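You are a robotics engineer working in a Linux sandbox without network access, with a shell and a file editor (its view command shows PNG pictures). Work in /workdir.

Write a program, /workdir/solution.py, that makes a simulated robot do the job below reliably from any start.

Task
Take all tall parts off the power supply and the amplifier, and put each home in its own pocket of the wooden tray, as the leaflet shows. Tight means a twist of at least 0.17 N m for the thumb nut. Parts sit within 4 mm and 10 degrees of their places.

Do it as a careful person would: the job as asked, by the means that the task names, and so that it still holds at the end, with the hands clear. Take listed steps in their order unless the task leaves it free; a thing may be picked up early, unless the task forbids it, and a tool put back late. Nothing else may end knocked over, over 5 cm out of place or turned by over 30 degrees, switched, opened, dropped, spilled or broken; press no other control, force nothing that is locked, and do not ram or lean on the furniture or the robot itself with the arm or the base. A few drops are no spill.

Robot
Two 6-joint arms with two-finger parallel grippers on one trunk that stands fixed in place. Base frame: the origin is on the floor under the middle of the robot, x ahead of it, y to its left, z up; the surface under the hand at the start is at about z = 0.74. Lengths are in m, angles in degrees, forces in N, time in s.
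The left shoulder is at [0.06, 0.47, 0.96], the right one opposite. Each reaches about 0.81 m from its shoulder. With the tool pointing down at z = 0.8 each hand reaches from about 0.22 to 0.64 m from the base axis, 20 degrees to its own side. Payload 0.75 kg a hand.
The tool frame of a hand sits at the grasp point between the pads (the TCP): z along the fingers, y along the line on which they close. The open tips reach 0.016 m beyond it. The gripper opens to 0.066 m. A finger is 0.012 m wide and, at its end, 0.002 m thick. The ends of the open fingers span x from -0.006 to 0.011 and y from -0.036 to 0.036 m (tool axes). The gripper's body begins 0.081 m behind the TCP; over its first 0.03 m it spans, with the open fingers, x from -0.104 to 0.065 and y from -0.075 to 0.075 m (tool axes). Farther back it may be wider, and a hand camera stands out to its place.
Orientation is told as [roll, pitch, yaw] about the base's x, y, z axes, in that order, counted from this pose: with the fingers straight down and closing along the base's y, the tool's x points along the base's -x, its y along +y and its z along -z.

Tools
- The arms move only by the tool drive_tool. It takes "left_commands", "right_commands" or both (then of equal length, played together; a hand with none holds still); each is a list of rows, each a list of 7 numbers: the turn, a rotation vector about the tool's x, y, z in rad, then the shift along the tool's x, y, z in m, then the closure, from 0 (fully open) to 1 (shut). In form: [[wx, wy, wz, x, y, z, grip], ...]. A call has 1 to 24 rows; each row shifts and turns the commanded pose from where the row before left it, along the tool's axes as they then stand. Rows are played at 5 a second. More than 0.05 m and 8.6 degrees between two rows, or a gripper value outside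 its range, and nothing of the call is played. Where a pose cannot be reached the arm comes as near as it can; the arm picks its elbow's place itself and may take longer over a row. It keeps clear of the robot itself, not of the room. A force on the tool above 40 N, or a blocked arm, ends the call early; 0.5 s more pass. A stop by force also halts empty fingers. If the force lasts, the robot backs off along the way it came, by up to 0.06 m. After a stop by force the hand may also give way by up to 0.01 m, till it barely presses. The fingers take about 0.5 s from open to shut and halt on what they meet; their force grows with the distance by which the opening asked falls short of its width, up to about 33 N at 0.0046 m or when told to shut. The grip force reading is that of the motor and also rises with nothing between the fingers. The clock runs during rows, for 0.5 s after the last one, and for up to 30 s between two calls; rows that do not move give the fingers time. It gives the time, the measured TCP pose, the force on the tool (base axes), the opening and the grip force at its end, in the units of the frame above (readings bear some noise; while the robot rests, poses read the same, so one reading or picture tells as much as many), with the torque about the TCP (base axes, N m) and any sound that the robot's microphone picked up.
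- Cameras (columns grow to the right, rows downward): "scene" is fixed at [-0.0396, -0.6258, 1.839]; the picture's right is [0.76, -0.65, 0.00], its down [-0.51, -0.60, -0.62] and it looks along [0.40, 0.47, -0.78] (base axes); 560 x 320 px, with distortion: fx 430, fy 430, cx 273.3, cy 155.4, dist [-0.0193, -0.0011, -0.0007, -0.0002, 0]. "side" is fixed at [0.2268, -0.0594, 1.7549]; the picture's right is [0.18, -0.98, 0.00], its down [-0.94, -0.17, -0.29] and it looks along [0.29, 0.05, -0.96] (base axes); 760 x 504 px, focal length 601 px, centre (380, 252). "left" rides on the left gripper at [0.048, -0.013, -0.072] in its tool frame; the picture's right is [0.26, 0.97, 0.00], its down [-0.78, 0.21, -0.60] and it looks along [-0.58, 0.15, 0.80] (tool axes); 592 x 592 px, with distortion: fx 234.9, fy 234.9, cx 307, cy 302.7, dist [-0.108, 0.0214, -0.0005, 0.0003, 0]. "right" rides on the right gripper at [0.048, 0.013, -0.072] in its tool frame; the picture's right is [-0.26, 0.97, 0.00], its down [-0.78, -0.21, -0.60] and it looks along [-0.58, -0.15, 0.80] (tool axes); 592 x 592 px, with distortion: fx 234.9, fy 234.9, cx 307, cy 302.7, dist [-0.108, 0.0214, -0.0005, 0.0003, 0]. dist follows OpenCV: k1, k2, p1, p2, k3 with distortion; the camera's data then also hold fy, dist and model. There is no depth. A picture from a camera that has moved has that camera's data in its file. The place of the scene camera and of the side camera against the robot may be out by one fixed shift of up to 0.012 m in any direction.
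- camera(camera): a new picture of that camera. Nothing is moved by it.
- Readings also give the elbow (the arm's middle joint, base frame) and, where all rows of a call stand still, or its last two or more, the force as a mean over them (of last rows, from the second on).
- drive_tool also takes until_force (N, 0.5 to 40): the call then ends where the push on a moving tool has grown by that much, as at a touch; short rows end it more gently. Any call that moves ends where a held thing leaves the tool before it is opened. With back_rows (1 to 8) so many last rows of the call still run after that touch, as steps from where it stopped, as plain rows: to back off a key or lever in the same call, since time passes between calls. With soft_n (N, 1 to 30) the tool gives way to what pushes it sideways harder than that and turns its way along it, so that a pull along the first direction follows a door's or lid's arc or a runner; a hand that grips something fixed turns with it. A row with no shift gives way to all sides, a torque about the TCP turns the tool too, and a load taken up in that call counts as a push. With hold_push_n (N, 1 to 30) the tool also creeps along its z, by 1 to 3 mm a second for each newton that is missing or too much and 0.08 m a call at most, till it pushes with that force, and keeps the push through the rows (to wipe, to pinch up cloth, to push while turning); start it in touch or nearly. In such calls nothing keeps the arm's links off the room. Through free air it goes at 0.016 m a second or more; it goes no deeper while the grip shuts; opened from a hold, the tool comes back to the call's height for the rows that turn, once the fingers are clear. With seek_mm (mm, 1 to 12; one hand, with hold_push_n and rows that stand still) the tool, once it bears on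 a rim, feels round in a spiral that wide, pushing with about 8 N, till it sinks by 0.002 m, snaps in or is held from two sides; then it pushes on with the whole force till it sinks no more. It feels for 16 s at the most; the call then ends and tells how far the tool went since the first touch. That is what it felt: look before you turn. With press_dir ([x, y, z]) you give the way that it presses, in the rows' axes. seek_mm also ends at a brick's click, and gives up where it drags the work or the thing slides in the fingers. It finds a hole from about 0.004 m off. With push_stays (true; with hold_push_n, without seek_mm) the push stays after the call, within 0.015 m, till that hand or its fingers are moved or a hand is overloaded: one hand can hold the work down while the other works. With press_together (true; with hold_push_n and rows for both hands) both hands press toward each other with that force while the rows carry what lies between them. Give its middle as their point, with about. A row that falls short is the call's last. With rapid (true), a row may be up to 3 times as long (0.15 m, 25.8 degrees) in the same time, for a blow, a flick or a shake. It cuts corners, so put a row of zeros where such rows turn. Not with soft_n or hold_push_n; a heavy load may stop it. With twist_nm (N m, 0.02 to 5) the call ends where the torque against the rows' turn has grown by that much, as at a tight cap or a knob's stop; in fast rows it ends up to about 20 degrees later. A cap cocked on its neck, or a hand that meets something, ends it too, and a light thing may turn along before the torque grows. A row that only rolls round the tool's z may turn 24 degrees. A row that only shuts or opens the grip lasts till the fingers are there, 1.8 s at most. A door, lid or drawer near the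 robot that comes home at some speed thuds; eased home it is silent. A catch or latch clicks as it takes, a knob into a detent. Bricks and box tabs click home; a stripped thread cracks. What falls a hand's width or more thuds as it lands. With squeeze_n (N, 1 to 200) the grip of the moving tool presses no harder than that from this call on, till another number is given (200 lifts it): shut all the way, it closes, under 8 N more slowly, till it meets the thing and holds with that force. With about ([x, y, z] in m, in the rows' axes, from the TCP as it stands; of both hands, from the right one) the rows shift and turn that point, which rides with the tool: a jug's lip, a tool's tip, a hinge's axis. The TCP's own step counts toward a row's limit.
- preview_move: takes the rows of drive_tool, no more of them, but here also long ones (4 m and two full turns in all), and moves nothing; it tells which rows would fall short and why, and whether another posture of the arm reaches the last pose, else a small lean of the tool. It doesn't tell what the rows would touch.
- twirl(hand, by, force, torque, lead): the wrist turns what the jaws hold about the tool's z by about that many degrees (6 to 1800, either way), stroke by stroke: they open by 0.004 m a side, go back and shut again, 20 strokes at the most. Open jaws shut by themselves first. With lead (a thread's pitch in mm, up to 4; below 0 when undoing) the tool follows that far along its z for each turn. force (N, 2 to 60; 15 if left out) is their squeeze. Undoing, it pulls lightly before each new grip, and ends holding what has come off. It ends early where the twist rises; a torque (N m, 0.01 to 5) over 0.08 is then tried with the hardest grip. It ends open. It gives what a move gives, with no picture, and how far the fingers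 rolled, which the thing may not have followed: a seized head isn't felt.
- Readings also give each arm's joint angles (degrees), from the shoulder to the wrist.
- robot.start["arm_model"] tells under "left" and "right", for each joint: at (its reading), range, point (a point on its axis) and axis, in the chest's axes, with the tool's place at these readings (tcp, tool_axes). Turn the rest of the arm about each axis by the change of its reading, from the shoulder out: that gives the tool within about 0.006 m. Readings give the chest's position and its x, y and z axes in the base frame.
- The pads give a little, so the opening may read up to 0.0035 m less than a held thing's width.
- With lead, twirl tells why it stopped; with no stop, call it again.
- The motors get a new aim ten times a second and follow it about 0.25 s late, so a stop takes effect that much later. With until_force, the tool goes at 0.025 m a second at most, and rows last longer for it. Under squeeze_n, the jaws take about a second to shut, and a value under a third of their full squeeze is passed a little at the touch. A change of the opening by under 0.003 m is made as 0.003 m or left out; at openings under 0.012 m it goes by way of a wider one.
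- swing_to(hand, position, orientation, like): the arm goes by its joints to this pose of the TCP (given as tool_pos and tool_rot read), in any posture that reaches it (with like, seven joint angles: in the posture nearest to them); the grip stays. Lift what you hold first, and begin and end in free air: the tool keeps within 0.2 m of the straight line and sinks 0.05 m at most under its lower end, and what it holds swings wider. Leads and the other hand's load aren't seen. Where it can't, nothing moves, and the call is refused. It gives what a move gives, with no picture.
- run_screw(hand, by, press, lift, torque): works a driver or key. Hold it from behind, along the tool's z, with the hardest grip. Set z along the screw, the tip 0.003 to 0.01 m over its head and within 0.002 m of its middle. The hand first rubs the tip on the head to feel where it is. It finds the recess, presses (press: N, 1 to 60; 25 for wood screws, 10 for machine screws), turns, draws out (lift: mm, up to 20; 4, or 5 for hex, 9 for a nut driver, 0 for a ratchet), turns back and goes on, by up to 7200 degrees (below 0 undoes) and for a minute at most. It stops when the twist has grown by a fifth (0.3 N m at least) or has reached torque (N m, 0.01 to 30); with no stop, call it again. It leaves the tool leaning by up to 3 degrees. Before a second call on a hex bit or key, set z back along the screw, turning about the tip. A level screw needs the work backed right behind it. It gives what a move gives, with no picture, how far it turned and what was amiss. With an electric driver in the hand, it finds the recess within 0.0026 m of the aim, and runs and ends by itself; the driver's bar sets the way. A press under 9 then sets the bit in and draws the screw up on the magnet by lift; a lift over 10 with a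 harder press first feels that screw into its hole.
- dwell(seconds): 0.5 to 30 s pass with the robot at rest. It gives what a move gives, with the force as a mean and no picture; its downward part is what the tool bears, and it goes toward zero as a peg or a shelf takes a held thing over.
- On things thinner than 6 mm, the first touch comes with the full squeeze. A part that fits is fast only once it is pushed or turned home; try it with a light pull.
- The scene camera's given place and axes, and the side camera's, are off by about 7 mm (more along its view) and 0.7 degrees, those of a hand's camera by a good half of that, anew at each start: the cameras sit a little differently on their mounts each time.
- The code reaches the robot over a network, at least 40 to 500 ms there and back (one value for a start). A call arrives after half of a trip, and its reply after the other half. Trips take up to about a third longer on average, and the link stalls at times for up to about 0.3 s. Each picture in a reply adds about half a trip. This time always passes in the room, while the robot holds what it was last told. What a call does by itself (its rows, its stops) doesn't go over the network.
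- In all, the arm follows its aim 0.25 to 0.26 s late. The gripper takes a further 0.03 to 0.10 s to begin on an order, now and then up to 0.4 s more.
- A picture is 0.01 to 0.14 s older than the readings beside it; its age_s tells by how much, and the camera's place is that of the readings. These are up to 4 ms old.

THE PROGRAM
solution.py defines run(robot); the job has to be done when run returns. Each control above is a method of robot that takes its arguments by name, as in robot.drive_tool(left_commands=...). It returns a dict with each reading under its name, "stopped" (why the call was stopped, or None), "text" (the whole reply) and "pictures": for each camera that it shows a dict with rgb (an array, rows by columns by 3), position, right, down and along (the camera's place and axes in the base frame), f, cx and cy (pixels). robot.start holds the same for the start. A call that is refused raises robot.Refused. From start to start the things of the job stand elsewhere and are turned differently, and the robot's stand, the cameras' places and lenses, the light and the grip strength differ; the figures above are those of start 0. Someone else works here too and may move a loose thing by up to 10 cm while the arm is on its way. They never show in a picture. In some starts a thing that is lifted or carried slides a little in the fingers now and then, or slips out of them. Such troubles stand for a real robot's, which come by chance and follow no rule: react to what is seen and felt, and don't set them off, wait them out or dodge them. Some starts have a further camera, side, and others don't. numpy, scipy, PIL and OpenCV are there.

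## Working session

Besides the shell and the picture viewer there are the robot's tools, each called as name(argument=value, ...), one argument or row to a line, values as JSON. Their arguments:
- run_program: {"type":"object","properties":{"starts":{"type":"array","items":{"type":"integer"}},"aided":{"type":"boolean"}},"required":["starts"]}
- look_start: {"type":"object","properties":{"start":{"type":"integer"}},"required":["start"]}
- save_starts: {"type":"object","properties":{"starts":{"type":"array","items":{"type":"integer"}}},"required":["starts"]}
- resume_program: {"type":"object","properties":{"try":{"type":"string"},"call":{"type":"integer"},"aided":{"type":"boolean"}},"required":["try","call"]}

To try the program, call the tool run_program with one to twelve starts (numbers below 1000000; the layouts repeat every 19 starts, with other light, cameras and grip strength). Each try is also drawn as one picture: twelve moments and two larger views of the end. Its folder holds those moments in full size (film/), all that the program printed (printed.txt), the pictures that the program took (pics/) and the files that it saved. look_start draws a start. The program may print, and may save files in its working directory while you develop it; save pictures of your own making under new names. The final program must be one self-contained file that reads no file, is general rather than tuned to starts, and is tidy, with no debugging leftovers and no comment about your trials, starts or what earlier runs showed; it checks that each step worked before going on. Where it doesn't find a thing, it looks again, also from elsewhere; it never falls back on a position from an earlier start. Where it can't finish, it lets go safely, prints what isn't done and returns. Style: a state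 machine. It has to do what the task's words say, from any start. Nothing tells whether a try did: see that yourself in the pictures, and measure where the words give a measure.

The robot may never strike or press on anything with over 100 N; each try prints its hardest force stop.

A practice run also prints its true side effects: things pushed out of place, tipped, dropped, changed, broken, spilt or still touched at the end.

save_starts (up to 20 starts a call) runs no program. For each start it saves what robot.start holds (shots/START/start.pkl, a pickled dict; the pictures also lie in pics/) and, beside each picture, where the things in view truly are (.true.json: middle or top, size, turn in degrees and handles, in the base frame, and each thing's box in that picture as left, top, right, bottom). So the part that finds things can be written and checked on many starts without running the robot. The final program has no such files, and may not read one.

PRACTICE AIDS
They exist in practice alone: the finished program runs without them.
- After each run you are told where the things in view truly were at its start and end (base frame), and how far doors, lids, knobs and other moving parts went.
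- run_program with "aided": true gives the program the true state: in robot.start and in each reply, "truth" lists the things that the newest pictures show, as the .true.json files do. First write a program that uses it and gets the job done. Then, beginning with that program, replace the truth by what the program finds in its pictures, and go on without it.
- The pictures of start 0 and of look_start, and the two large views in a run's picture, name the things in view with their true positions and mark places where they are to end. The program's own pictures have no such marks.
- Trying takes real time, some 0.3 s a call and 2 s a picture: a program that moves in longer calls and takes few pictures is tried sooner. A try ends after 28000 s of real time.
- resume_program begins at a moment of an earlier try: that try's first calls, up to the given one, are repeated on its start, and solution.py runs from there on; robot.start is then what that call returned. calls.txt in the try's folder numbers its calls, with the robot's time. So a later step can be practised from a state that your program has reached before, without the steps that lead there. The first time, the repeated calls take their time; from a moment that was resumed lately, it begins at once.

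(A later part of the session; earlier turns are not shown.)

```bash
cd /workdir; cat src/d_arm.py src/e_bench.py
```

```text
# ---------------------------------------------------------------- driving an arm

FIRM_GRIP = 30
ROW_DIGITS = 4


class Trouble(Exception):
    """A step didn't work."""


def usual_lag(q, way):
    """How far each joint rests from its command after moving this way, for its friction."""
    load = gravity_torques(q)[1]
    forth = (-0.15, 0.3 + 0.12 * (load - 8.3), -0.05, -0.2, -0.2, -0.2)
    back = (0.17, 2.3 + 0.27 * (load - 7), 0.8, 0.15, 0.2, 0.2)
    return np.where(way > 0, forth, back) * DEG


def subdivided(a, b, shift, turn):
    """Joint angles from a to b, in steps that move the tool no farther than this."""
    marks = [forward(a + (b - a) * share) for share in np.linspace(0, 1, 7)]
    n = max(1, math.ceil(6 * max(max(np.divide(gap_between(A, B), (shift, turn))) for A, B in zip(marks, marks[1:]))))
    return [a + (b - a) * (k + 1) / n for k in range(n)]


@dataclass
class Hold:
    """What a hand holds: the kind of part, the tool's pose on it and the fingers' opening."""
    kind: Kind
    grasp: np.ndarray
    gap: float


class Arm:
    """Drives one arm to true poses, making up for its joints' offsets and friction.
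    q holds the measured joint angles, command those last asked for, and aim the commanded pose."""
    AT_REST = np.array([0.02, 0.02, 0.04, 0.12, 0.12, 0.2]) * DEG
    LEARNING = np.array([0.3, 0.6, 0.4, 0.1, 0.1, 0.1])

    def __init__(self, robot, hand, calibration):
        self.robot, self.hand, self.calibration = robot, hand, calibration
        self.shoulder = pose(None, calibration.shoulders[hand])
        self.closure, self.hold = 0.0, None
        self.command, self.aim, self.known = None, None, False
        self.way, self.bias = np.ones(6), {1: np.zeros(6), -1: np.zeros(6)}
        self.take(robot.start)
        camera = View(robot.start["pictures"][hand]).pose
        self.given_mount = inv(self.shoulder @ forward(self.q)) @ camera

    def take(self, reply):
        turn = Rotation.from_euler("xyz", reply[self.hand + "_tool_rot"], degrees=True).as_matrix()
        self.q = backward(inv(self.shoulder) @ pose(turn @ FINGERS_DOWN, reply[self.hand + "_tool_pos"]))
        self.gap = reply[self.hand + "_finger_gap"]

    @property
    def tool(self):
        return self.calibration.tool(self.hand, self.q)

    @property
    def holding(self):
        return self.hold is not None and self.gap > 3 * MM

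    def points(self, gap=None):
        """Points on the hand and on what it holds."""
        fingers = both_fingers(self.gap if gap is None else gap)
        load = [apply(inv(self.hold.grasp), self.hold.kind.cloud)] if self.hold else []
        return np.concatenate([fingers, BODY_POINTS] + load)

    def joints(self, T):
        return self.calibration.joints(self.hand, T)

    def picture(self):
        view = View(self.robot.camera(camera=self.hand)["pictures"][self.hand])
        self.q = view.q = backward(inv(self.shoulder) @ view.pose @ inv(self.given_mount))
        view.hand, view.gap = self.hand, self.gap
        self.place_view(view)
        return view

    def place_view(self, view):
        view.tool = self.calibration.tool(self.hand, view.q)
        view.pose = view.tool @ self.calibration.mount(self.hand)
        view.fingers = [(body, view.tool @ pose(None, (0, s * view.gap / 2, 0)), 1.5 * MM)
                        for s in (1, -1) for body in FINGER_BODIES[s]]

    def lag(self, q):
        return usual_lag(q, self.way) + np.where(self.way > 0, self.bias[1], self.bias[-1])

    def neutral(self):
        """The command under which the arm is least apt to creep from where it stands."""
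        return self.q - sum(usual_lag(self.q, np.full(6, way)) + self.bias[way] for way in (1, -1)) / 2

    def regain_command(self):
        """Gives the arm a known command again, about where it stands; for free air only."""
        command = self.neutral()
        T, s = self.shoulder @ forward(command), -SIDE[self.hand]
        like = np.array([s * command[0], command[1], 0, command[2], s * command[3], command[4], s * command[5]])
        angles = Rotation.from_matrix(T[:3, :3] @ FINGERS_DOWN).as_euler("xyz", degrees=True)
        self.command, self.aim, self.known = command, forward(command), True
        self.take(self.robot.swing_to(hand=self.hand, position=T[:3, 3].tolist(), orientation=angles.tolist(),
                                      like=(like / DEG).tolist()))

    def play(self, commands, **options):
        """Plays rows through these joint angles.  The robot rounds rows, so each makes up for the one before."""
        rows = []
        for command in commands:
            for q in subdivided(self.command, command, 0.048, 8.3 * DEG):
                twist = twist_of(inv(self.aim) @ forward(q)).round(ROW_DIGITS)
                rows.append([*twist[3:].tolist(), *twist[:3].tolist(), self.closure])
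                self.command, self.aim = q, self.aim @ step_of(twist)
        for part in np.array_split(rows, math.ceil(len(rows) / 24)):
            reply = self.robot.drive_tool(**{self.hand + "_commands": part.tolist()}, **options)
            self.take(reply)
            if reply["stopped"]:
                self.command, self.aim, self.known = self.q, forward(self.q), False
                raise Trouble(reply["stopped"])
        if self.hold and not self.holding:
            raise Trouble(f"the {self.hold.kind.name} left the {self.hand} hand")

    def follow(self, path, free=True):
        """Follows joint angles, commanding each joint as far ahead as its friction holds it back.
        In free air the lag that is left is learnt."""
        commands, command, reached, moved = [], self.command, self.q, np.zeros(6, bool)
        for q in path:
            moving = np.abs(q - reached) > self.AT_REST
            self.way = np.where(moving, np.sign(q - reached), self.way)
            if not commands:
                commands.append(np.where(moving, reached - self.lag(reached), command))
            command = np.where(moving, q - self.lag(q), command)
            reached, moved = np.where(moving, q, reached), moved | moving
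            commands.append(command)
        self.play(commands + [command] * 2)
        if free:
            surprise = np.clip(self.q - self.command - self.lag(self.q), -0.6 * DEG, 0.6 * DEG)
            for way in (1, -1):
                self.bias[way] += surprise * self.LEARNING * (moved & (self.way == way))

    def line(self, start, goal, step):
        n = max(1, math.ceil(max(np.divide(gap_between(start, goal), (step, 6 * DEG)))))
        return [self.joints(between(start, goal, (k + 1) / n)) for k in range(n)]

    def move(self, goal, step=0.012, free=True):
        self.follow(self.line(self.tool, goal, step), free)

    def miss(self, goal, point):
        """Where a point that rides with the tool is, less where it should be."""
        return apply(self.tool, point) - apply(goal, point)

    def settle(self, goal, point, across, height, tries):
        """Aims again till the point is this near to where it should be."""
        for _ in range(tries):
            miss = self.miss(goal, point)
            if np.linalg.norm(miss[:2]) < across and abs(miss[2]) < height:
                return
            self.move(goal)

    def open(self, gap):
        self.closure, self.hold = float(np.clip(1 - gap / FULL_GAP, 0, 1)), None
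        self.play([self.neutral()])

    def shut(self):
        self.closure = 1.0
        self.play([self.neutral()] * 2, squeeze_n=FIRM_GRIP)


# ---------------------------------------------------------------- the bench and what lies on it

@dataclass
class Place:
    """A pose against a landmark."""
    base: str
    local: np.ndarray


@dataclass
class Overview:
    """The bench as both parked hands saw it, and the poses of the parts that stood on it then."""
    views: list
    poses: dict


@dataclass(eq=False)
class Part:
    """Its state is 'mounted', 'loose', 'held', 'lost' or 'home'.  before is an overview from before it
    last moved, finds are the poses at which it has been found since, and setbacks are the poses of the tool
    in which gripping it or setting it down went wrong."""
    kind: Kind
    place: Place
    state: str
    pocket: tuple = None
    tries: int = 0
    before: Overview = None
    finds: tuple = ()
    setbacks: tuple = ()

    def lose(self):
        self.state, self.pocket = "lost", None


# The table, in millimetres: how far its front edge lies before the boards' middles, its depth and its width.
TABLE_FRONT, TABLE_DEPTH, TABLE_WIDTH = 165, 650, 1200


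class Bench:
    def __init__(self, calibration):
        self.calibration = calibration
        self.parts = [Part(KINDS[name], Place(board, pose(None, np.array(at) * MM)), "mounted")
                      for board, seats in SEATS.items() for name, *at in seats]
        self.parts.append(Part(KINDS["cover"], Place("supply", np.eye(4)), "lost"))
        self.leaflet = None

    def pose_at(self, place):
        return self.calibration.landmark(place.base) @ place.local

    def pose_of(self, part):
        return self.pose_at(part.place)

    def place(self, kind, T):
        """A pose, tied to the tray if it lies on that, else to the nearer board."""
        middle = apply(T, kind.middle)
        on_tray = np.abs(apply(inv(self.calibration.landmark("tray")), middle)[:2]) < np.array(TRAY_SIZE[:2]) * MM / 2
        base = "tray" if on_tray.all() else BOARD_OF["left" if middle[1] > 0 else "right"]
        return Place(base, inv(self.calibration.landmark(base)) @ T)

    def put(self, part, T, state, pocket=None):
        part.place, part.state, part.pocket = self.place(part.kind, T), state, pocket

    def poses(self):
        return {part: self.pose_of(part) for part in self.parts if part.state in ("mounted", "loose", "home")}

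    def bodies(self, but=None):
        """Everything that stands on the bench, as (body, pose, margin)."""
        return ([(body, T, MM) for part, T in self.poses().items() if part is not but for body in part.kind.shape.bodies]
                + [(body, self.calibration.landmark("supply"), -0.5 * MM) for body in STUDS])

    def is_free(self, part):
        return part.state != "mounted" or not any(
            other.kind.name == HELD_BY.get(part.kind.name) and other.state == "mounted" for other in self.parts)

    def free_pockets(self, part):
        return [pocket for pocket in POCKETS[part.kind.name]
                if all(other is part or other.pocket != pocket for other in self.parts)]

    def home(self, pocket):
        return self.calibration.landmark("tray") @ pose(None, (pocket[0] * MM, pocket[1] * MM, -POCKET_DEPTH))

    def pocket_at(self, part, T):
        """The free pocket that the part sits in at this pose, if any."""
        for pocket in self.free_pockets(part):
            home = self.home(pocket)
            distance, angle = part.kind.apart(T, home)
            if distance < 3.6 * MM and angle < 9.5 * DEG and tilt_of(T) < 6 * DEG and T[2, 3] < home[2, 3] + 2.8 * MM:
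                return pocket
        return None

    def seats(self, kind):
        return [self.calibration.landmark(board) @ pose(None, np.array(at) * MM)
                for board, seats in SEATS.items() for name, *at in seats if name == kind.name]

    def on_stud(self, part, T):
        return part.kind.name == "nut" and any(part.kind.apart(T, raised(seat, rise * MM))[0] < 3.5 * MM
                                               for seat in self.seats(part.kind) for rise in (0, 3, 6))

    def table(self):
        """The middle of the table's front edge; the boards are screwed down at a set distance from it."""
        left, right = (self.calibration.landmark(BOARD_OF[hand])[:3, 3] for hand in HANDS)
        middle = flat_pose(*(left + right)[:2] / 2, TABLE_Z, math.atan2(right[0] - left[0], left[1] - right[1]))
        return middle @ pose(None, (-TABLE_FRONT * MM, 0, 0))


class Relief:
    """The bench as a map of heights with a cell for each square millimetre."""
    CORNER, CELLS = np.array([0.15, -0.75]), (850, 1500)

    def __init__(self, bench, but=None, bare=False):
        self.heights = np.full(self.CELLS, TABLE_Z - 0.05, np.float32)
        self.widened = {0: self.heights}
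        landmark = bench.calibration.landmark
        self.lay(bench.table(), (TABLE_DEPTH / 2, 0, TABLE_DEPTH, TABLE_WIDTH), 0)
        for board in SEATS:
            self.lay(landmark(board), (0, 0, 24, 248), -1)
            self.lay(landmark(board), (0, 0, *BOARD_SIZE), 1)
        self.lay(landmark("tray"), (0, 0, *TRAY_SIZE[:2]), 0)
        for pocket in ALL_POCKETS:
            self.lay(landmark("tray"), pocket, -POCKET_DEPTH / MM)
        things = [] if bare else [apply(T, body.corners) for body, T, _ in bench.bodies(but)]
        if bench.leaflet is not None and not bare:
            _, _, (depth, half, height), _ = LEAFLET_CORNERS
            things += [apply(bench.leaflet, box_corners((x, depth + 20), (-half - 6, half + 6),
                                                        [min(1.05, (x + 22) / depth) * height]))
                       for x in np.arange(-8, depth, 8)]
        for corners in sorted(things, key=lambda corners: corners[:, 2].max()):
            self.paint(corners)

    def lay(self, T, patch, height):
        x, y, width, depth = patch
        self.paint(apply(T, box_corners((x - width / 2, x + width / 2), (y - depth / 2, y + depth / 2), [height])))

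    def paint(self, corners):
        outline = cv2.convexHull(((corners[:, :2] - self.CORNER) / MM)[:, ::-1].round().astype(np.int32))
        cv2.fillConvexPoly(self.heights, outline, float(corners[:, 2].max()))

    def cells(self, points):
        cell = np.clip((points[..., :2] - self.CORNER) / MM + 0.5, 0, np.array(self.CELLS) - 1).astype(np.int32)
        return cell[..., 0], cell[..., 1]

    def under(self, points, margin=0):
        """The greatest height within margin (in millimetres) of each point; for a margin below zero, the least."""
        if margin not in self.widened:
            disc = cv2.getStructuringElement(cv2.MORPH_ELLIPSE, (2 * abs(margin) + 1,) * 2)
            self.widened[margin] = (cv2.dilate if margin > 0 else cv2.erode)(self.heights, disc)
        return self.widened[margin][self.cells(points)]

    def room(self, poses, points, margin):
        """For each pose, how high the lowest of the points stands above the map."""
        world = points @ poses[:, :3, :3].transpose(0, 2, 1) + poses[:, None, :3, 3]
        return (world[..., 2] - self.under(world, margin)).min(1)

    def resting_poses(self, kind, attitudes, tiles, step, leaning):
        """Groups of poses in which a part comes to rest over the tiles' points: level, or else leaning on something."""
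        angles = np.arange(1, 5) * min(step, 12 * DEG)
        tilts = [np.eye(3)] + [rot_of(axis * angle) for angle in angles for axis in radials(8) @ rot_z(math.pi / 8)]
        cloud = np.r_[kind.corners, kind.cloud[::math.ceil(len(kind.cloud) / 50)]] - kind.middle
        for attitude, points in itertools.product(attitudes, tiles):
            turns = rot_z(yaw_of(attitude)) @ np.array(tilts) @ rot_z(-yaw_of(attitude)) @ attitude[:3, :3]
            spread = (cloud @ turns.transpose(0, 2, 1))[:, None].astype(np.float32)
            middles = (self.under(points[:, None].astype(np.float32) + spread, -2) - spread[..., 2]).max(2)
            lowest = np.where(middles[0] - middles.min(0) < (0.5 if leaning else 3) * MM, 0, middles.argmin(0))
            for k in np.unique(lowest[lowest > 0] if leaning else lowest[lowest == 0]):
                chosen = (lowest == k) & (middles[k] > TABLE_Z)
                poses = np.tile(pose(turns[k], -turns[k] @ kind.middle), (chosen.sum(), 1, 1))
                poses[:, :3, 3] += np.c_[points[chosen, :2], middles[k, chosen]]
                if len(poses):
                    yield poses

    def level_spots(self, patch=30):
        """The roomiest point of each patch of bare table or tray top, and the room round it."""
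        level = (np.abs(self.heights - TABLE_Z) < 1e-4) | (np.abs(self.heights - TRAY_Z) < 1e-4)
        level &= cv2.morphologyEx(self.heights, cv2.MORPH_GRADIENT, np.ones((3, 3))) < 1e-4
        room = cv2.distanceTransform(level.astype(np.uint8), cv2.DIST_L2, 5) * MM
        spots = []
        for i, j in itertools.product(*(range(0, n, patch) for n in self.CELLS)):
            part = room[i:i + patch, j:j + patch]
            cell = tuple(np.add(np.unravel_index(part.argmax(), part.shape), (i, j)))
            if room[cell] > 8 * MM:
                spots.append((np.r_[self.CORNER + np.array(cell) * MM, self.heights[cell]], room[cell]))
        return spots
```

```bash
cd /workdir; cat src/f_plan.py
```

```text
# ---------------------------------------------------------------- planning

BITE = 3 * MM
PINCH = FINGER_TIP - UP * BITE
PLAY, TIGHT_PLAY = 4 * MM, 2 * MM
RELAY_COST, AWKWARD = 2.5, 14
MOST_GRASPS = 80


@dataclass
class Stance:
    """A pose near the part's own that the closing fingers may take it for, given against its own;
    how much wider the part is that way, the room that each finger leaves beside it, and what it costs."""
    offset: np.ndarray
    wider: float = 0.0
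    play: float = PLAY
    cost: float = 0.0


@dataclass
class Leg:
    """One carry: the tool's pose on the part, and the part's place at the end."""
    cost: float
    hand: str
    stance: Stance
    grasp: np.ndarray
    width: float
    goal: Place
    pocket: tuple


@dataclass
class Grasps:
    """poses[i, j] is the tool in the part's frame; those of one i differ by the part's symmetry."""
    poses: np.ndarray
    widths: np.ndarray
    costs: np.ndarray

    def __getitem__(self, which):
        return Grasps(self.poses[which], self.widths[which], self.costs[which])


def grasps_round(kind, grips):
    """Every lean of the tool about these grips, each a pose whose y is the closing line, a width and a cost."""
    poses, widths, costs = [], [], []
    for (grip, width, cost), lean in itertools.product(grips, range(-170, 181, 10)):
        for flip in (0, math.pi)[:1 if kind.symmetry != 1 and abs(grip[2, 1]) < 0.5 else 2]:
            R = tool_rotation(flip, lean * DEG)
            poses.append(kind.turns @ grip @ pose(R, -R @ PINCH))
            widths.append(width)
            costs.append(cost)
    return Grasps(np.array(poses), np.array(widths), np.array(costs))


@functools.cache
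def usual_grasps(kind):
    return grasps_round(kind, [(flat_pose(0, 0, height * MM, heading * DEG), width * MM, 0.5 * rank)
                               for rank, (heading, width, height) in enumerate(kind.grips)])


@functools.cache
def spare_grasps(kind):
    """Grasps along each of the part's axes, also off its middle, wherever the pads meet its full width."""
    size, grips = np.ptp(kind.corners, axis=0), []
    for R in (np.eye(3), rot_x(math.pi / 2), rot_z(math.pi / 2))[:3 if kind.symmetry else 2]:
        x, width, z = np.abs(size @ R)
        for a, b in itertools.product((0, -1, 1), repeat=2):
            grip = pose(R, kind.middle + R @ np.clip((0.3 * a * x, 0, 0.3 * b * z), -0.025, 0.025))
            pads = apply(grip, np.outer((-1, 1), (0, width / 2 - MM, 0)))
            if width < 0.058 and (np.min([body.distance(pads) for body in kind.shape.bodies], 0) < 0).all():
                grips.append((grip, width.round(4), 1 + abs(a) + abs(b)))
    return grasps_round(kind, grips)


def fall_into_pocket(grasp):
    """How far above a pocket's floor a part hangs when the fingertips meet the tray."""
    return max(0.0, POCKET_DEPTH - apply(grasp, both_fingers(0.02))[:, 2].min())


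def posture_costs(shoulder, poses):
    """How awkward each tool pose is for an arm; infinite where it can't be taken and left upward."""
    R = poses[:, :3, :3]
    wrist = poses[:, :3, 3] - R[:, :, 2] * HAND_LENGTH - shoulder
    reach = np.maximum(np.linalg.norm(wrist, axis=1), np.linalg.norm(wrist + UP * 0.05, axis=1))
    lean = np.arccos(np.clip(-R[:, 2, 2], -1, 1))
    costs = np.full(len(poses), np.inf)
    possible = np.flatnonzero((reach < 0.597) & (reach > 0.25) & (lean < 56 * DEG))
    q = backward(pose(None, -shoulder) @ poses[possible]).T
    within = (np.abs(q[3]) < 100 * DEG) & (q[4] > 22 * DEG) & (q[4] < 118 * DEG) & (np.abs(q[5]) < 160 * DEG)
    cost = ((lean[possible] / (32 * DEG)) ** 2 + (np.maximum(reach[possible] - 0.572, 0) / 0.018) ** 2
            + 0.5 * (q[5] / math.pi) ** 2 + 0.6 * (q[3] / (90 * DEG)) ** 2 + 3 * np.maximum(q[4] - 105 * DEG, 0))
    costs[possible] = np.where(within, cost, np.inf)
    return costs


def crowding_costs(relief, poses, gap):
    """How near the hand comes to other things in each pose; infinite where it would touch."""
    fingers, costs = both_fingers(min(FULL_GAP, gap)), np.zeros(len(poses))
    for points, margin, height, cost in ((fingers, 1, -0.3, np.inf), (BODY_POINTS, 4, 3, np.inf),
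                                         (fingers, 2, -0.3, 4), (fingers, 4, -0.3, 0.8), (fingers, 8, -0.3, 0.2),
                                         (BODY_POINTS, 8, 7, 0.8), (BODY_POINTS, 16, 12, 0.3)):
        clear = np.flatnonzero(np.isfinite(costs))
        costs[clear] += np.where(relief.room(poses[clear], points, margin) < height * MM, cost, 0)
    return costs


class Planner:
    """Finds a part's next carry: home if one grasp serves at both ends, else to a put-down
    from where the other hand or another grasp takes it on."""

    def __init__(self, bench, part):
        self.bench, self.part, self.kind = bench, part, part.kind
        self.relief = Relief(bench, but=part)
        self.start = bench.pose_of(part)
        self.pockets = bench.free_pockets(part)
        self.homes = np.array([bench.home(pocket) for pocket in self.pockets])
        self.covered = np.where(self.relief.room(self.homes, 0.9 * self.kind.cloud, 0) < -MM, np.inf, 0)
        self.relays = {}

    def costs(self, places, grasps, longest_fall=None, room=2 * PLAY):
        """Costs as [hand, place, sort of grasp, symmetric turn]; with longest_fall, the places are the pockets."""
        if len(places) > 20:
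            return np.concatenate([self.costs(places[k:k + 20], grasps) for k in range(0, len(places), 20)], 1)
        poses, own = places[:, None, None] @ grasps.poses, grasps.costs / 2
        if longest_fall:
            falls = np.array([fall_into_pocket(turned[0]) for turned in grasps.poses])
            poses[..., 2, 3] += falls[:, None]
            own = own + np.where(falls < longest_fall, (falls / (3 * MM)) ** 2, np.inf) + self.covered[:, None]
        costs = np.array([posture_costs(self.bench.calibration.shoulders[hand], poses.reshape(-1, 4, 4))
                          for hand in HANDS]).reshape(2, *poses.shape[:3])
        for width in np.unique(grasps.widths):
            which = np.isfinite(costs).any(0) & (grasps.widths == width)[:, None]
            costs[:, which] += crowding_costs(self.relief, poses[which], width + room)
        for T in self.part.setbacks:
            near = np.linalg.norm(poses[..., :3, 3] - T[:3, 3], axis=-1) < 0.015
            costs += 2 * (near & ((poses[..., :3, :3] * T[:3, :3]).sum((-2, -1)) > 1 + 2 * math.cos(25 * DEG)))
        return costs + own[..., None]

    def stances(self, plays):
        """A loose part may be gripped higher up, and as if it lay level or a little turned."""
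        if self.part.state == "mounted":
            return [Stance(np.eye(4))]
        level = self.kind.levelled(self.start)
        poses = [self.start] + [self.kind.turned(level, rot_z(skew * DEG)) for skew in (0, 10, -10, 20, -20)]
        stances = []
        for T, rise, play in itertools.product(poses, (0, 2, 4), plays):
            angle = gap_between(T, self.start)[1]
            stances.append(Stance(inv(self.start) @ raised(T, rise * MM), 0.025 * angle, play,
                                  (angle / (9 * DEG)) ** 2 + (rise / 2) ** 2 + 3 * (play < PLAY)))
        return stances

    def put_downs(self, thorough):
        """Resting poses on free, level places, and how risky each is.  Unless the search is thorough,
        they are upright and where both hands reach."""
        attitudes = self.kind.attitudes((30 if thorough else 15) * DEG,
                                        self.kind.steady_sides()[:None if thorough else 1])
        shoulders, table = np.array(list(self.bench.calibration.shoulders.values())), inv(self.bench.table())
        places, risks = [], []
        for spot, room in self.relief.level_spots(45 if thorough else 30):
            reaches = np.linalg.norm((shoulders - spot)[:, :2], axis=1)
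            if reaches.max() < 0.7 or (thorough and reaches.min() < 0.66 and room > 0.035):
                there = pose(None, spot) @ attitudes
                points = self.kind.cloud @ there[:, :3, :3].transpose(0, 2, 1) + there[:, None, :3, 3]
                level = ((self.relief.under(points, 4) < spot[2] + 1e-4)
                         & (self.relief.under(points) > spot[2] - 1e-4)).all(1)
                edge = apply(table, points)[..., 0].min(1)
                rolls = (there[:, 2, 2] < 0.5) & (not self.kind.symmetry)
                risk = (3 * np.exp(-edge / 0.02) + (0.4 + 4 * rolls) * np.exp(-edge / 0.05)
                        + (0.2 + rolls) * (spot[2] > TABLE_Z + MM) + 1.0 * (there[:, 2, 2] < 0.5)
                        + 0.4 * (self.relief.under(points, 8) > spot[2] + MM).any(1))
                places += list(there[level & (edge > 3 * MM)])
                risks += list(risk[level & (edge > 3 * MM)])
        return np.array(places).reshape(-1, 4, 4), np.array(risks)

    def find_relays(self, thorough):
        """The put-downs, and the cost of getting home from each."""
        (places, risks), grasps = self.put_downs(thorough), usual_grasps(self.kind)
        each = self.costs(places, grasps).min(3)
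        holding = direct = self.costs(self.homes, grasps, 3.8 * MM).min((1, 3))
        for _ in range(4):
            onward = (each + holding[:, None]).min((0, 2)) + risks + RELAY_COST
            holding = np.minimum(direct, (each + onward[:, None]).min(1, initial=np.inf))
        return places[np.isfinite(onward)], onward[np.isfinite(onward)]

    def cheapest(self, grasps, stances, pick, places, there, onward, pockets=None):
        """pick holds the costs of taking the part, as [hand, stance, sort of grasp, symmetric turn]."""
        total = pick.min((1, 3))[:, None] + there.min(3) + onward[:, None]
        h, k, i = np.unravel_index(total.argmin(), total.shape)
        s, j = np.unravel_index(pick[h, :, i].argmin(), pick[h, :, i].shape)
        goal = places[k] @ grasps.poses[i, there[h, k, i].argmin()] @ inv(grasps.poses[i, j])
        return Leg(total[h, k, i], HANDS[h], stances[s], grasps.poses[i, j], grasps.widths[i],
                   self.bench.place(self.kind, goal), pockets and pockets[k])

    def best_leg(self, grasps, stances, pick, longest_fall, home=True):
        at_home = self.costs(self.homes, grasps, longest_fall)
        leg = self.cheapest(grasps, stances, pick, self.homes, at_home, np.array([0 if home else np.inf]), self.pockets)
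        for thorough, enough in ((False, RELAY_COST + 1), (True, 4 * RELAY_COST)):
            if leg.cost > pick.min() + enough:
                self.relays[thorough] = places, onward = self.relays.get(thorough) or self.find_relays(thorough)
                if len(places):
                    relay = self.cheapest(grasps, stances, pick, places, self.costs(places, grasps), onward)
                    leg = min(leg, relay, key=lambda option: option.cost)
        return leg

    def leg_with(self, grasps, plays):
        stances = self.stances(plays)
        pick = np.concatenate([self.costs((self.start @ stance.offset)[None], grasps, room=stance.wider + 2 * stance.play)
                               + stance.cost for stance in stances], 1)
        best = np.argsort(pick.min((0, 1, 3)))[:MOST_GRASPS]
        return self.best_leg(grasps[best], stances, pick[:, :, best], 3.8 * MM)

    def plan(self):
        """The best leg for a part that stands on the bench."""
        grasps = usual_grasps(self.kind)
        if self.part.state == "mounted":
            upright = (grasps.poses[:, 0, 2, 2] < -0.999) & (grasps.costs == 0)
            return self.leg_with(grasps[upright] if self.kind.name == "nut" else grasps, [PLAY])
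        leg = self.leg_with(grasps, [PLAY])
        if leg.cost > AWKWARD:
            leg = min(leg, self.leg_with(grasps, [TIGHT_PLAY]), self.leg_with(spare_grasps(self.kind), [PLAY, TIGHT_PLAY]),
                      key=lambda option: option.cost)
        return leg

    def plan_held(self, arm, width, home):
        """The best leg for the way in which an arm holds the part; home tells whether it may end in a pocket."""
        grasps = Grasps(self.kind.turns[None] @ arm.hold.grasp, np.array([width]), np.zeros(1))
        pick = np.full((2, 1, *grasps.poses.shape[:2]), np.inf)
        pick[HANDS.index(arm.hand), 0, 0, 0] = 0
        return self.best_leg(grasps, [Stance(np.eye(4))], pick, 6.5 * MM, home)
```

```bash
cd /workdir; cat src/g_work.py
```

```text
# ---------------------------------------------------------------- moving about and looking

def mirrored(hand, x, y, z, heading, lean):
    """A tool pose that is given for the left hand, or its mirror image for the right."""
    s = SIDE[hand]
    return pose(tool_rotation(s * heading * DEG, lean * DEG), (x, s * y, z))


def within_reach(arm, T, reach=0.597):
    """The pose drawn in toward the shoulder, if the arm can't stretch to it."""
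    wrist = T[:3, 3] - T[:3, 2] * HAND_LENGTH - arm.shoulder[:3, 3]
    share = math.sqrt(reach ** 2 - wrist[2] ** 2) / math.hypot(wrist[0], wrist[1])
    return shifted(T, np.array([wrist[0], wrist[1], 0]) * min(0, share - 1))


PARKED = (0.29, 0.32, 1.14, -15, 28)
LOOKOUTS = {
    "tray": [(0.41, 0.06, 0.95, -5, 25), (0.45, 0.1, 0.97, -35, 20), (0.36, 0.0, 0.99, -15, 20)],
    "board": [(0.44, 0.34, 0.95, 0, 22), (0.48, 0.3, 0.97, 20, 15), (0.4, 0.42, 0.99, -20, 20)],
}
# Poses for calibrating, as offsets from a landmark's middle.
TRAY_VIEWS = [(-0.02, 0.15, 0.11, -75, 5), (0.0, 0.02, 0.1, -40, 38), (-0.07, 0.13, 0.1, 15, 12),
              (-0.09, 0.04, 0.11, -110, 10)]
BOARD_VIEWS = [(0.05, 0.0, 0.13, 0, 5), (0.01, -0.05, 0.13, -80, 10), (0.0, 0.05, 0.13, 70, 10)]
SURE = 0.38
# How well a part has to show, against its usual clarity.
BEYOND_DOUBT, PLAINLY, LIKELY, FAIRLY = 0.92, 0.8, 0.7, 0.55


class Trail:
    """Where on the bench a part may have got to: how much has changed round each point of a grid."""
    PITCH, MARKED = 1.5 * MM, 0.3

    def __init__(self, part, points, changes):
        self.kind, self.points, self.finds = part.kind, points, part.finds
        self.strength = cv2.GaussianBlur(changes, (0, 0), min(0.5 * part.kind.radius, 0.014) / self.PITCH)
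        self.former = part.before.poses.get(part) if part.before else None

    def distances(self, point):
        return np.linalg.norm((self.points - point)[..., :2], axis=-1)

    def clues(self):
        """The likeliest points first.  Its former place is among them: if it is back there, nothing has changed."""
        left, found = self.strength.copy(), []
        while len(found) < 4 and left.max() > 0.05:
            found.append((left.max(), self.points[np.unravel_index(left.argmax(), left.shape)]))
            left[self.distances(found[-1][1]) < 0.02 + 1.3 * self.kind.radius] = 0
        if self.former is not None:
            found.append((self.MARKED, apply(self.former, self.kind.middle)))
        return [point for _, point in sorted(found, key=lambda entry: -entry[0])]

    def favour(self, T):
        """How far the changes speak for a pose; having been found there in vain speaks against it."""
        strength = self.strength[self.distances(apply(T, self.kind.middle)) < 8 * MM].max(initial=0)
        if self.former is not None and self.kind.apart(T, self.former)[0] < self.kind.radius + 5 * MM:
            strength = max(strength, self.MARKED)
        in_vain = sum(self.kind.apart(T, other)[0] < 8 * MM for other in self.finds)
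        return np.clip(strength - self.MARKED, -0.25, 0.25) - 0.1 * in_vain


class Workplace:
    """The robot at its bench."""

    def __init__(self, robot):
        chest = np.array(robot.start["chest position"])
        self.calibration = Calibration({hand: (chest + robot.start["arm_model"][hand]["point"][1]).round(3)
                                        for hand in HANDS})
        self.arms = {hand: Arm(robot, hand, self.calibration) for hand in HANDS}
        self.bench = Bench(self.calibration)
        self.found, self.overview, self.table_hue = set(), None, {}

    # ------------------------------------------------------------ moving

    def go(self, arm, goal):
        """Goes up, across and down, no higher than it takes to clear everything."""
        if not arm.known:
            arm.regain_command()
        start, points = arm.tool, arm.points()
        relief = Relief(self.bench) if self.found == set(LANDMARKS) else None
        low = min(start[2, 3], goal[2, 3])
        for rise in np.arange(0, 0.2, 0.008):
            up, down = (within_reach(arm, raised(T, max(0, low + rise - T[2, 3]))) for T in (start, goal))
            across = subdivided(arm.joints(up), arm.joints(down), 0.012, 3 * DEG)
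            poses = np.array([up] + [self.calibration.tool(arm.hand, q) for q in across])
            if relief is None or relief.room(poses, points, 14).min() > 12 * MM:
                break
        path = arm.line(start, up, 0.015) + [arm.joints(up)] if gap_between(start, up)[0] > MM else []
        path += subdivided(arm.joints(up), arm.joints(down), 0.035, 7.5 * DEG)
        path += [arm.joints(down)] + arm.line(down, goal, 0.015) if gap_between(down, goal)[0] > MM else []
        arm.follow(path)

    def park(self, arm):
        if np.greater(gap_between(arm.tool, mirrored(arm.hand, *PARKED)), (0.02, 4 * DEG)).any():
            self.go(arm, mirrored(arm.hand, *PARKED))
            arm.known = False

    def travel(self, arm, goal):
        """Goes there once the other arm is out of the way."""
        self.park(self.arms[OTHER[arm.hand]])
        self.go(arm, goal)

    def above(self, arm, T, least, gap=None):
        """The pose raised by least or more, till the hand is clear of everything."""
        room = Relief(self.bench).room(T[None], arm.points(gap), 14)[0]
        return within_reach(arm, raised(T, max(least, 14 * MM - room)))

    # ------------------------------------------------------------ landmarks

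    def learn_fingers(self, arm, view):
        seen, spread = self.calibration.expect(arm.hand, view.q, "fingers")
        view.fingers = []
        fit = best_fit([(view, [])], finger_shape(view.gap), view.pose @ seen, spread)
        if fit.support > 0.55:
            self.calibration.learn(arm.hand, view.q, "fingers", inv(view.pose) @ fit.pose, fit.information)
        arm.place_view(view)

    def learn_landmark(self, arm, view, name):
        """True if the landmark is where it is expected, False if it isn't, None if it is out of sight."""
        bodies = self.bench.bodies() if self.found == set(LANDMARKS) else []
        if arm.hold:
            bodies += [(body, view.tool @ inv(arm.hold.grasp), 2 * MM) for body in arm.hold.kind.shape.bodies]
        seen, spread = self.calibration.expect(arm.hand, view.q, name)
        if len(view.visible(LANDMARKS[name], view.pose @ seen, bodies)) < 50:
            return None
        fit = best_fit([(view, bodies)], LANDMARKS[name], view.pose @ seen, spread)
        if fit.support < SURE or fit.count < 40:
            return False
        self.calibration.learn(arm.hand, view.q, name, inv(view.pose) @ fit.pose, fit.information)
        arm.place_view(view)
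        return True

    def look(self, arm):
        """Takes a picture and learns from the landmarks in it."""
        view = arm.picture()
        view.landmarks = {name: self.learn_landmark(arm, view, name)
                          for name in ("tray", BOARD_OF[arm.hand]) if name in self.found}
        return view

    def discover(self, view, name):
        """Searches a whole picture for a landmark."""
        if name == "tray":
            middle, size, yaws = (0.5, 0.0), (0.5, 0.5), np.r_[-132:-47:4, 48:133:4]
        else:
            middle, size, yaws = (0.5, 0.345 * SIDE[view.hand]), (0.45, 0.4), np.r_[-110:-69:4]
        _, guess = match_plan(view, name, middle, size, yaws * DEG)
        fit = best_fit([(view, [])], LANDMARKS[name], guess, spread_of([4, 4, 7], [2.2, 2.2, 1.2]), tries=8)
        return fit if fit.support > SURE and fit.count > 80 else None

    def find_landmark(self, arm, name):
        """Looks for a landmark from one lookout after another."""
        for lookout in LOOKOUTS["tray" if name == "tray" else "board"]:
            self.travel(arm, mirrored(arm.hand, *lookout))
            view = arm.picture()
            if not any(entry[0] == arm.hand for entry in self.calibration.history):
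                self.learn_fingers(arm, view)
            fit = self.discover(view, name)
            if fit:
                if name not in self.found or self.found == set(LANDMARKS):
                    self.calibration.set_landmark(name, fit.pose, 0.05, 6 * DEG)
                    self.found.add(name)
                self.calibration.learn(arm.hand, view.q, name, inv(view.pose) @ fit.pose, fit.information)
                return view
        raise Trouble(f"the {name} wasn't found")

    def calibrate(self, arm, name, offsets):
        """Finds a landmark and looks at it from all sides; gives the views."""
        views = [self.find_landmark(arm, name)]
        for offset in offsets:
            self.calibration.reconsider()
            middle = self.calibration.landmark(name)[:3, 3]
            self.travel(arm, within_reach(arm, shifted(mirrored(arm.hand, *offset), middle)))
            views.append(self.look(arm))
        self.calibration.reconsider()
        return views

    def sights(self, views, but=None):
        """The views as the calibration now places them, each with what may stand in its way."""
        for view in views:
            self.arms[view.hand].place_view(view)
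        bodies = self.bench.bodies(but) + [(TrayTop, self.calibration.landmark("tray"), 0.3 * MM)]
        return [(view, bodies) for view in views]

    def find_leaflet(self, views):
        """The leaflet's pose, or None; the first two views should show most of it."""
        guess, sights = flat_pose(0.69, 0.0, TABLE_Z, 0.0), self.sights(views)
        spread = spread_of([28, 65, 0], [0, 0, 8])[:, [0, 1, 5]]
        rough = [best_fit([sight], LEAFLET, guess, spread, tries=8).pose for sight in sights[:2]]
        fit = max((refine(sights, LEAFLET, T, spread, reaches=(9, 6, 4, 3, 2)) for T in rough),
                  key=lambda fit: fit.support)
        return fit.pose if fit.support > 0.3 else None

    # ------------------------------------------------------------ parts

    def fit_part(self, part, views, guess, shift, turn, tries=4):
        """The part's best fit near a guess; shift and turn are spreads along and round the base's axes."""
        spread = spread_of(shift, turn, pose(guess[:3, :3].T, part.kind.middle))
        return best_fit(self.sights(views, part), part.kind.shape, guess, spread, tries)

    def fit_held(self, arm, view, shift, turn):
        """The held part's best fit; shift and turn are spreads along and round the tool's axes."""
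        spread = spread_of(shift, turn, arm.hold.grasp @ pose(None, PINCH))
        return best_fit([(view, [])], arm.hold.kind.shape, view.tool @ inv(arm.hold.grasp), spread)

    def learn_grasp(self, arm, view):
        """Finds how the part sits in the fingers now; tells whether it was seen."""
        kind = arm.hold.kind
        fit = self.fit_held(arm, view, (1.5, 0.3, 2.5), (0.7, 4, 0.7))
        if kind.clearness(fit) < PLAINLY:
            slid = self.fit_held(arm, view, (4, 1.5, 5), (5, 16, 7))
            fit = slid if kind.clearness(slid) > kind.clearness(fit) + 0.2 else fit
        if kind.clearness(fit) >= FAIRLY:
            arm.hold.grasp = inv(fit.pose) @ view.tool
        return kind.clearness(fit) >= FAIRLY

    def likeness(self, part, views, fit):
        """How well a fit's edges show, less what its colour speaks against it."""
        kind, seen = part.kind, [np.zeros((0, 2))]
        points = apply(fit.pose, kind.middle + 0.8 * (kind.cloud - kind.middle))
        for view, bodies in self.sights(views, part):
            colours = hues(view.sample(view.project(points[None])))
            seen.append(colours[view.shows(points, bodies)] - self.table_hue[view.hand])
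        seen = np.concatenate(seen)
        off = np.linalg.norm(np.linspace(*kind.tints) - np.median(seen, 0), axis=1).min() if len(seen) else 0.0
        return kind.clearness(fit) - 1.5 * max(0.0, off - 0.13)

    def standing(self, part, views):
        """The part's pose if it is seen to stand about where it is thought to, else None."""
        expected, kind = self.bench.pose_of(part), part.kind
        level = self.fit_part(part, views, expected, (1.3, 1.3, 0.4), (0.5, 0.5, 2.5))
        free = self.fit_part(part, views, expected, 2.5, 5)
        if self.likeness(part, views, level) < FAIRLY or kind.clearness(free) > kind.clearness(level) + 0.2:
            return None
        return right_way_round(self.sights(views, part), kind, level.pose, expected[:3, 2])

    def viewpoints(self, point, count):
        """An arm, and poses from which its camera sees a point from sides as far apart as may be."""
        turns = [tool_rotation(heading * DEG, lean * DEG) for heading in range(-180, 180, 20) for lean in (0, 12, 24, 40)]
        poses = np.array([pose(R, point - R @ (0.01, 0, distance)) for R in turns for distance in (0.1, 0.13, 0.18)])
        room = Relief(self.bench).room(poses, np.r_[both_fingers(FULL_GAP), BODY_POINTS], 14)
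        free = (room > 20 * MM) & (poses[:, 2, 3] > TABLE_Z + 0.095)
        far = 8 * np.linalg.norm(poses[:, :3, 3] - point, axis=1)
        costs = {hand: np.where(free, posture_costs(self.calibration.shoulders[hand], poses) + far, np.inf)
                 for hand in HANDS}
        hand = min(HANDS, key=lambda hand: np.minimum(np.sort(costs[hand])[:40], 20).sum())
        bearings, cost, chosen = unit((poses @ camera_mount(hand))[:, :3, 3] - point), costs[hand], []
        while len(chosen) < count and np.isfinite(cost).any():
            chosen.append(poses[cost.argmin()])
            cost = cost + 5 * np.exp(-(np.linalg.norm(bearings - bearings[cost.argmin()], axis=1) / 0.45) ** 2)
        return self.arms[hand], chosen

    def look_round(self, point):
        """Views of a point from several sides.  If they miss the tray, that is found anew."""
        arm, poses = self.viewpoints(point, 3)
        views = []
        for T in poses:
            self.travel(arm, T)
            if arm.closure > 0:
                arm.open(FULL_GAP)
            views.append(self.look(arm))
        tray_seen = [view.landmarks["tray"] for view in views]
        if tray_seen.count(False) > tray_seen.count(True):
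            self.find_landmark(arm, "tray")
        return views

    def rests(self, part, T, relief, bare):
        """Whether a part can lie at this pose: on something, and in nothing."""
        cloud = apply(T, part.kind.cloud)
        inside = [body.distance(apply(inv(place), cloud)).min() for body, place, _ in self.bench.bodies(part)]
        return (min(inside) > -4 * MM and bare.room(T[None], part.kind.cloud, -3)[0] > -3 * MM
                and relief.room(T[None], part.kind.cloud, 3)[0] < 4 * MM)

    def hunt(self, part, views, middle, reach):
        """Fits of a part that lies within reach of the middle in whatever way."""
        kind, relief, bare = part.kind, Relief(self.bench, but=part), Relief(self.bench, bare=True)
        pitch = np.clip(np.ptp(kind.corners, axis=0).min() / 8, 2 * MM, 4 * MM)
        step = np.clip(2 * pitch / kind.radius, 6 * DEG, 20 * DEG)
        marks = np.arange(-reach, reach + pitch / 2, pitch)
        strips = np.array_split(marks, math.ceil(len(marks) * pitch / 0.05))
        tiles = [middle + np.array(list(itertools.product(xs, ys, [0]))) for xs in strips for ys in strips]
        guesses = [self.bench.pose_of(part), *self.bench.seats(kind), *map(self.bench.home, POCKETS[kind.name])]
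        guesses = [T for T in guesses if np.linalg.norm((apply(T, kind.middle) - middle)[:2]) < 2 * reach]
        for side, leaning in itertools.product(kind.sides(), (False, True)):
            groups = relief.resting_poses(kind, kind.attitudes(step, [side]), tiles, step, leaning)
            guesses += sweep(self.sights(views, part), kind, groups, pitch, 3)
        fits = [self.fit_part(part, views, T, 2.5, 5) for T in guesses]
        for _ in range(2):
            fits.append(self.fit_part(part, views, max(fits, key=lambda fit: fit.support * fit.count ** 0.3).pose,
                                      3.5, 7, tries=14))
        return [fit for fit in fits if self.rests(part, fit.pose, relief, bare)]

    def overlook(self):
        """Parks both hands and takes their pictures of the bench."""
        for arm in self.arms.values():
            self.park(arm)
            if arm.closure > 0:
                arm.open(FULL_GAP)
        self.overview = Overview([arm.picture() for arm in self.arms.values()], self.bench.poses())
        self.table_hue = {view.hand: np.median(hues(view.image[::4, ::4]), 0) for view in self.overview.views}

    def changes(self, part, points):
        """At a grid of points, what has changed since before the part last moved, known moves aside.
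        If the part has never been seen: what stands out on the bare table."""
        now, before = self.overview, part.before or self.overview
        unmoved = [thing for thing, T in now.poses.items()
                   if part.before and thing in before.poses and gap_between(T, before.poses[thing])[0] < 4 * MM]
        bodies = [(body, T, 5 * MM) for thing, T in [*now.poses.items(), *before.poses.items()]
                  if thing not in unmoved for body in thing.kind.shape.bodies]
        bodies += [] if part.before else [(body, self.calibration.landmark(name), 5 * MM) for name, body in SLABS]
        bodies += [] if self.bench.leaflet is None else [(LEAFLET_BODY, self.bench.leaflet, 0.01)]
        over_table = Relief(self.bench, bare=True).under(points, 10 if part.before else -15) > TABLE_Z - MM
        total = np.zeros(over_table.shape)
        for earlier, view in zip(before.views, now.views):
            (a, shown_then), (b, shown) = (ground_colours(v, bodies, points) for v, _ in self.sights([earlier, view]))
            shown = cv2.erode((shown & shown_then & over_table).astype(np.uint8), np.ones((5, 5))) > 0
            total += differences(a if part.before else surroundings(b, shown), b, shown)
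        return total

    def trail(self, part):
        xs, ys = np.arange(-0.02, 0.54, Trail.PITCH), np.arange(-0.62, 0.62, Trail.PITCH)
        points = apply(self.bench.table(), np.stack(np.meshgrid(xs, ys, [0.016]), -1)[:, :, 0])
        return Trail(part, points, self.changes(part, points))

    def sighting(self, part, trail, middle, reach):
        """Looks for a part round one point; gives the merit of the best find there, and its pose."""
        views = self.look_round(middle) if Relief(self.bench).under(middle, 30) > TABLE_Z - MM else []
        rated = [(self.likeness(part, views, fit) + trail.favour(fit.pose), fit)
                 for fit in (self.hunt(part, views, middle, reach) if views else [])]
        if not rated:
            return 0.0, None
        merit, fit = max(rated, key=lambda entry: (entry[0] - 0.4) * math.sqrt(entry[1].count))
        last = self.bench.pose_of(part)
        fallen = unit(apply(fit.pose, part.kind.middle) - apply(last, part.kind.middle))
        return merit, right_way_round(self.sights(views, part), part.kind, fit.pose, 2 * UP + last[:3, 2] + 0.7 * fallen)

    def find(self, part):
        """Looks for a part along its trail, then ever farther round its last place; gives its pose, or None."""
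        trail, last = self.trail(part), apply(self.bench.pose_of(part), part.kind.middle)
        reach, best = 0.015 + 0.5 * part.kind.radius, (0.0, None)
        near = trail.clues()
        near += [last] * all(np.linalg.norm((last - point)[:2]) > 0.7 * reach for point in near)
        for middles, reach, enough in ((near, reach, BEYOND_DOUBT), (last + radials(6) * 0.075, 0.05, PLAINLY)):
            for middle in middles:
                best = max(best, self.sighting(part, trail, middle, reach), key=lambda entry: entry[0])
                if best[0] >= enough:
                    break
            if best[0] >= LIKELY:
                return best[1]
        return None
```

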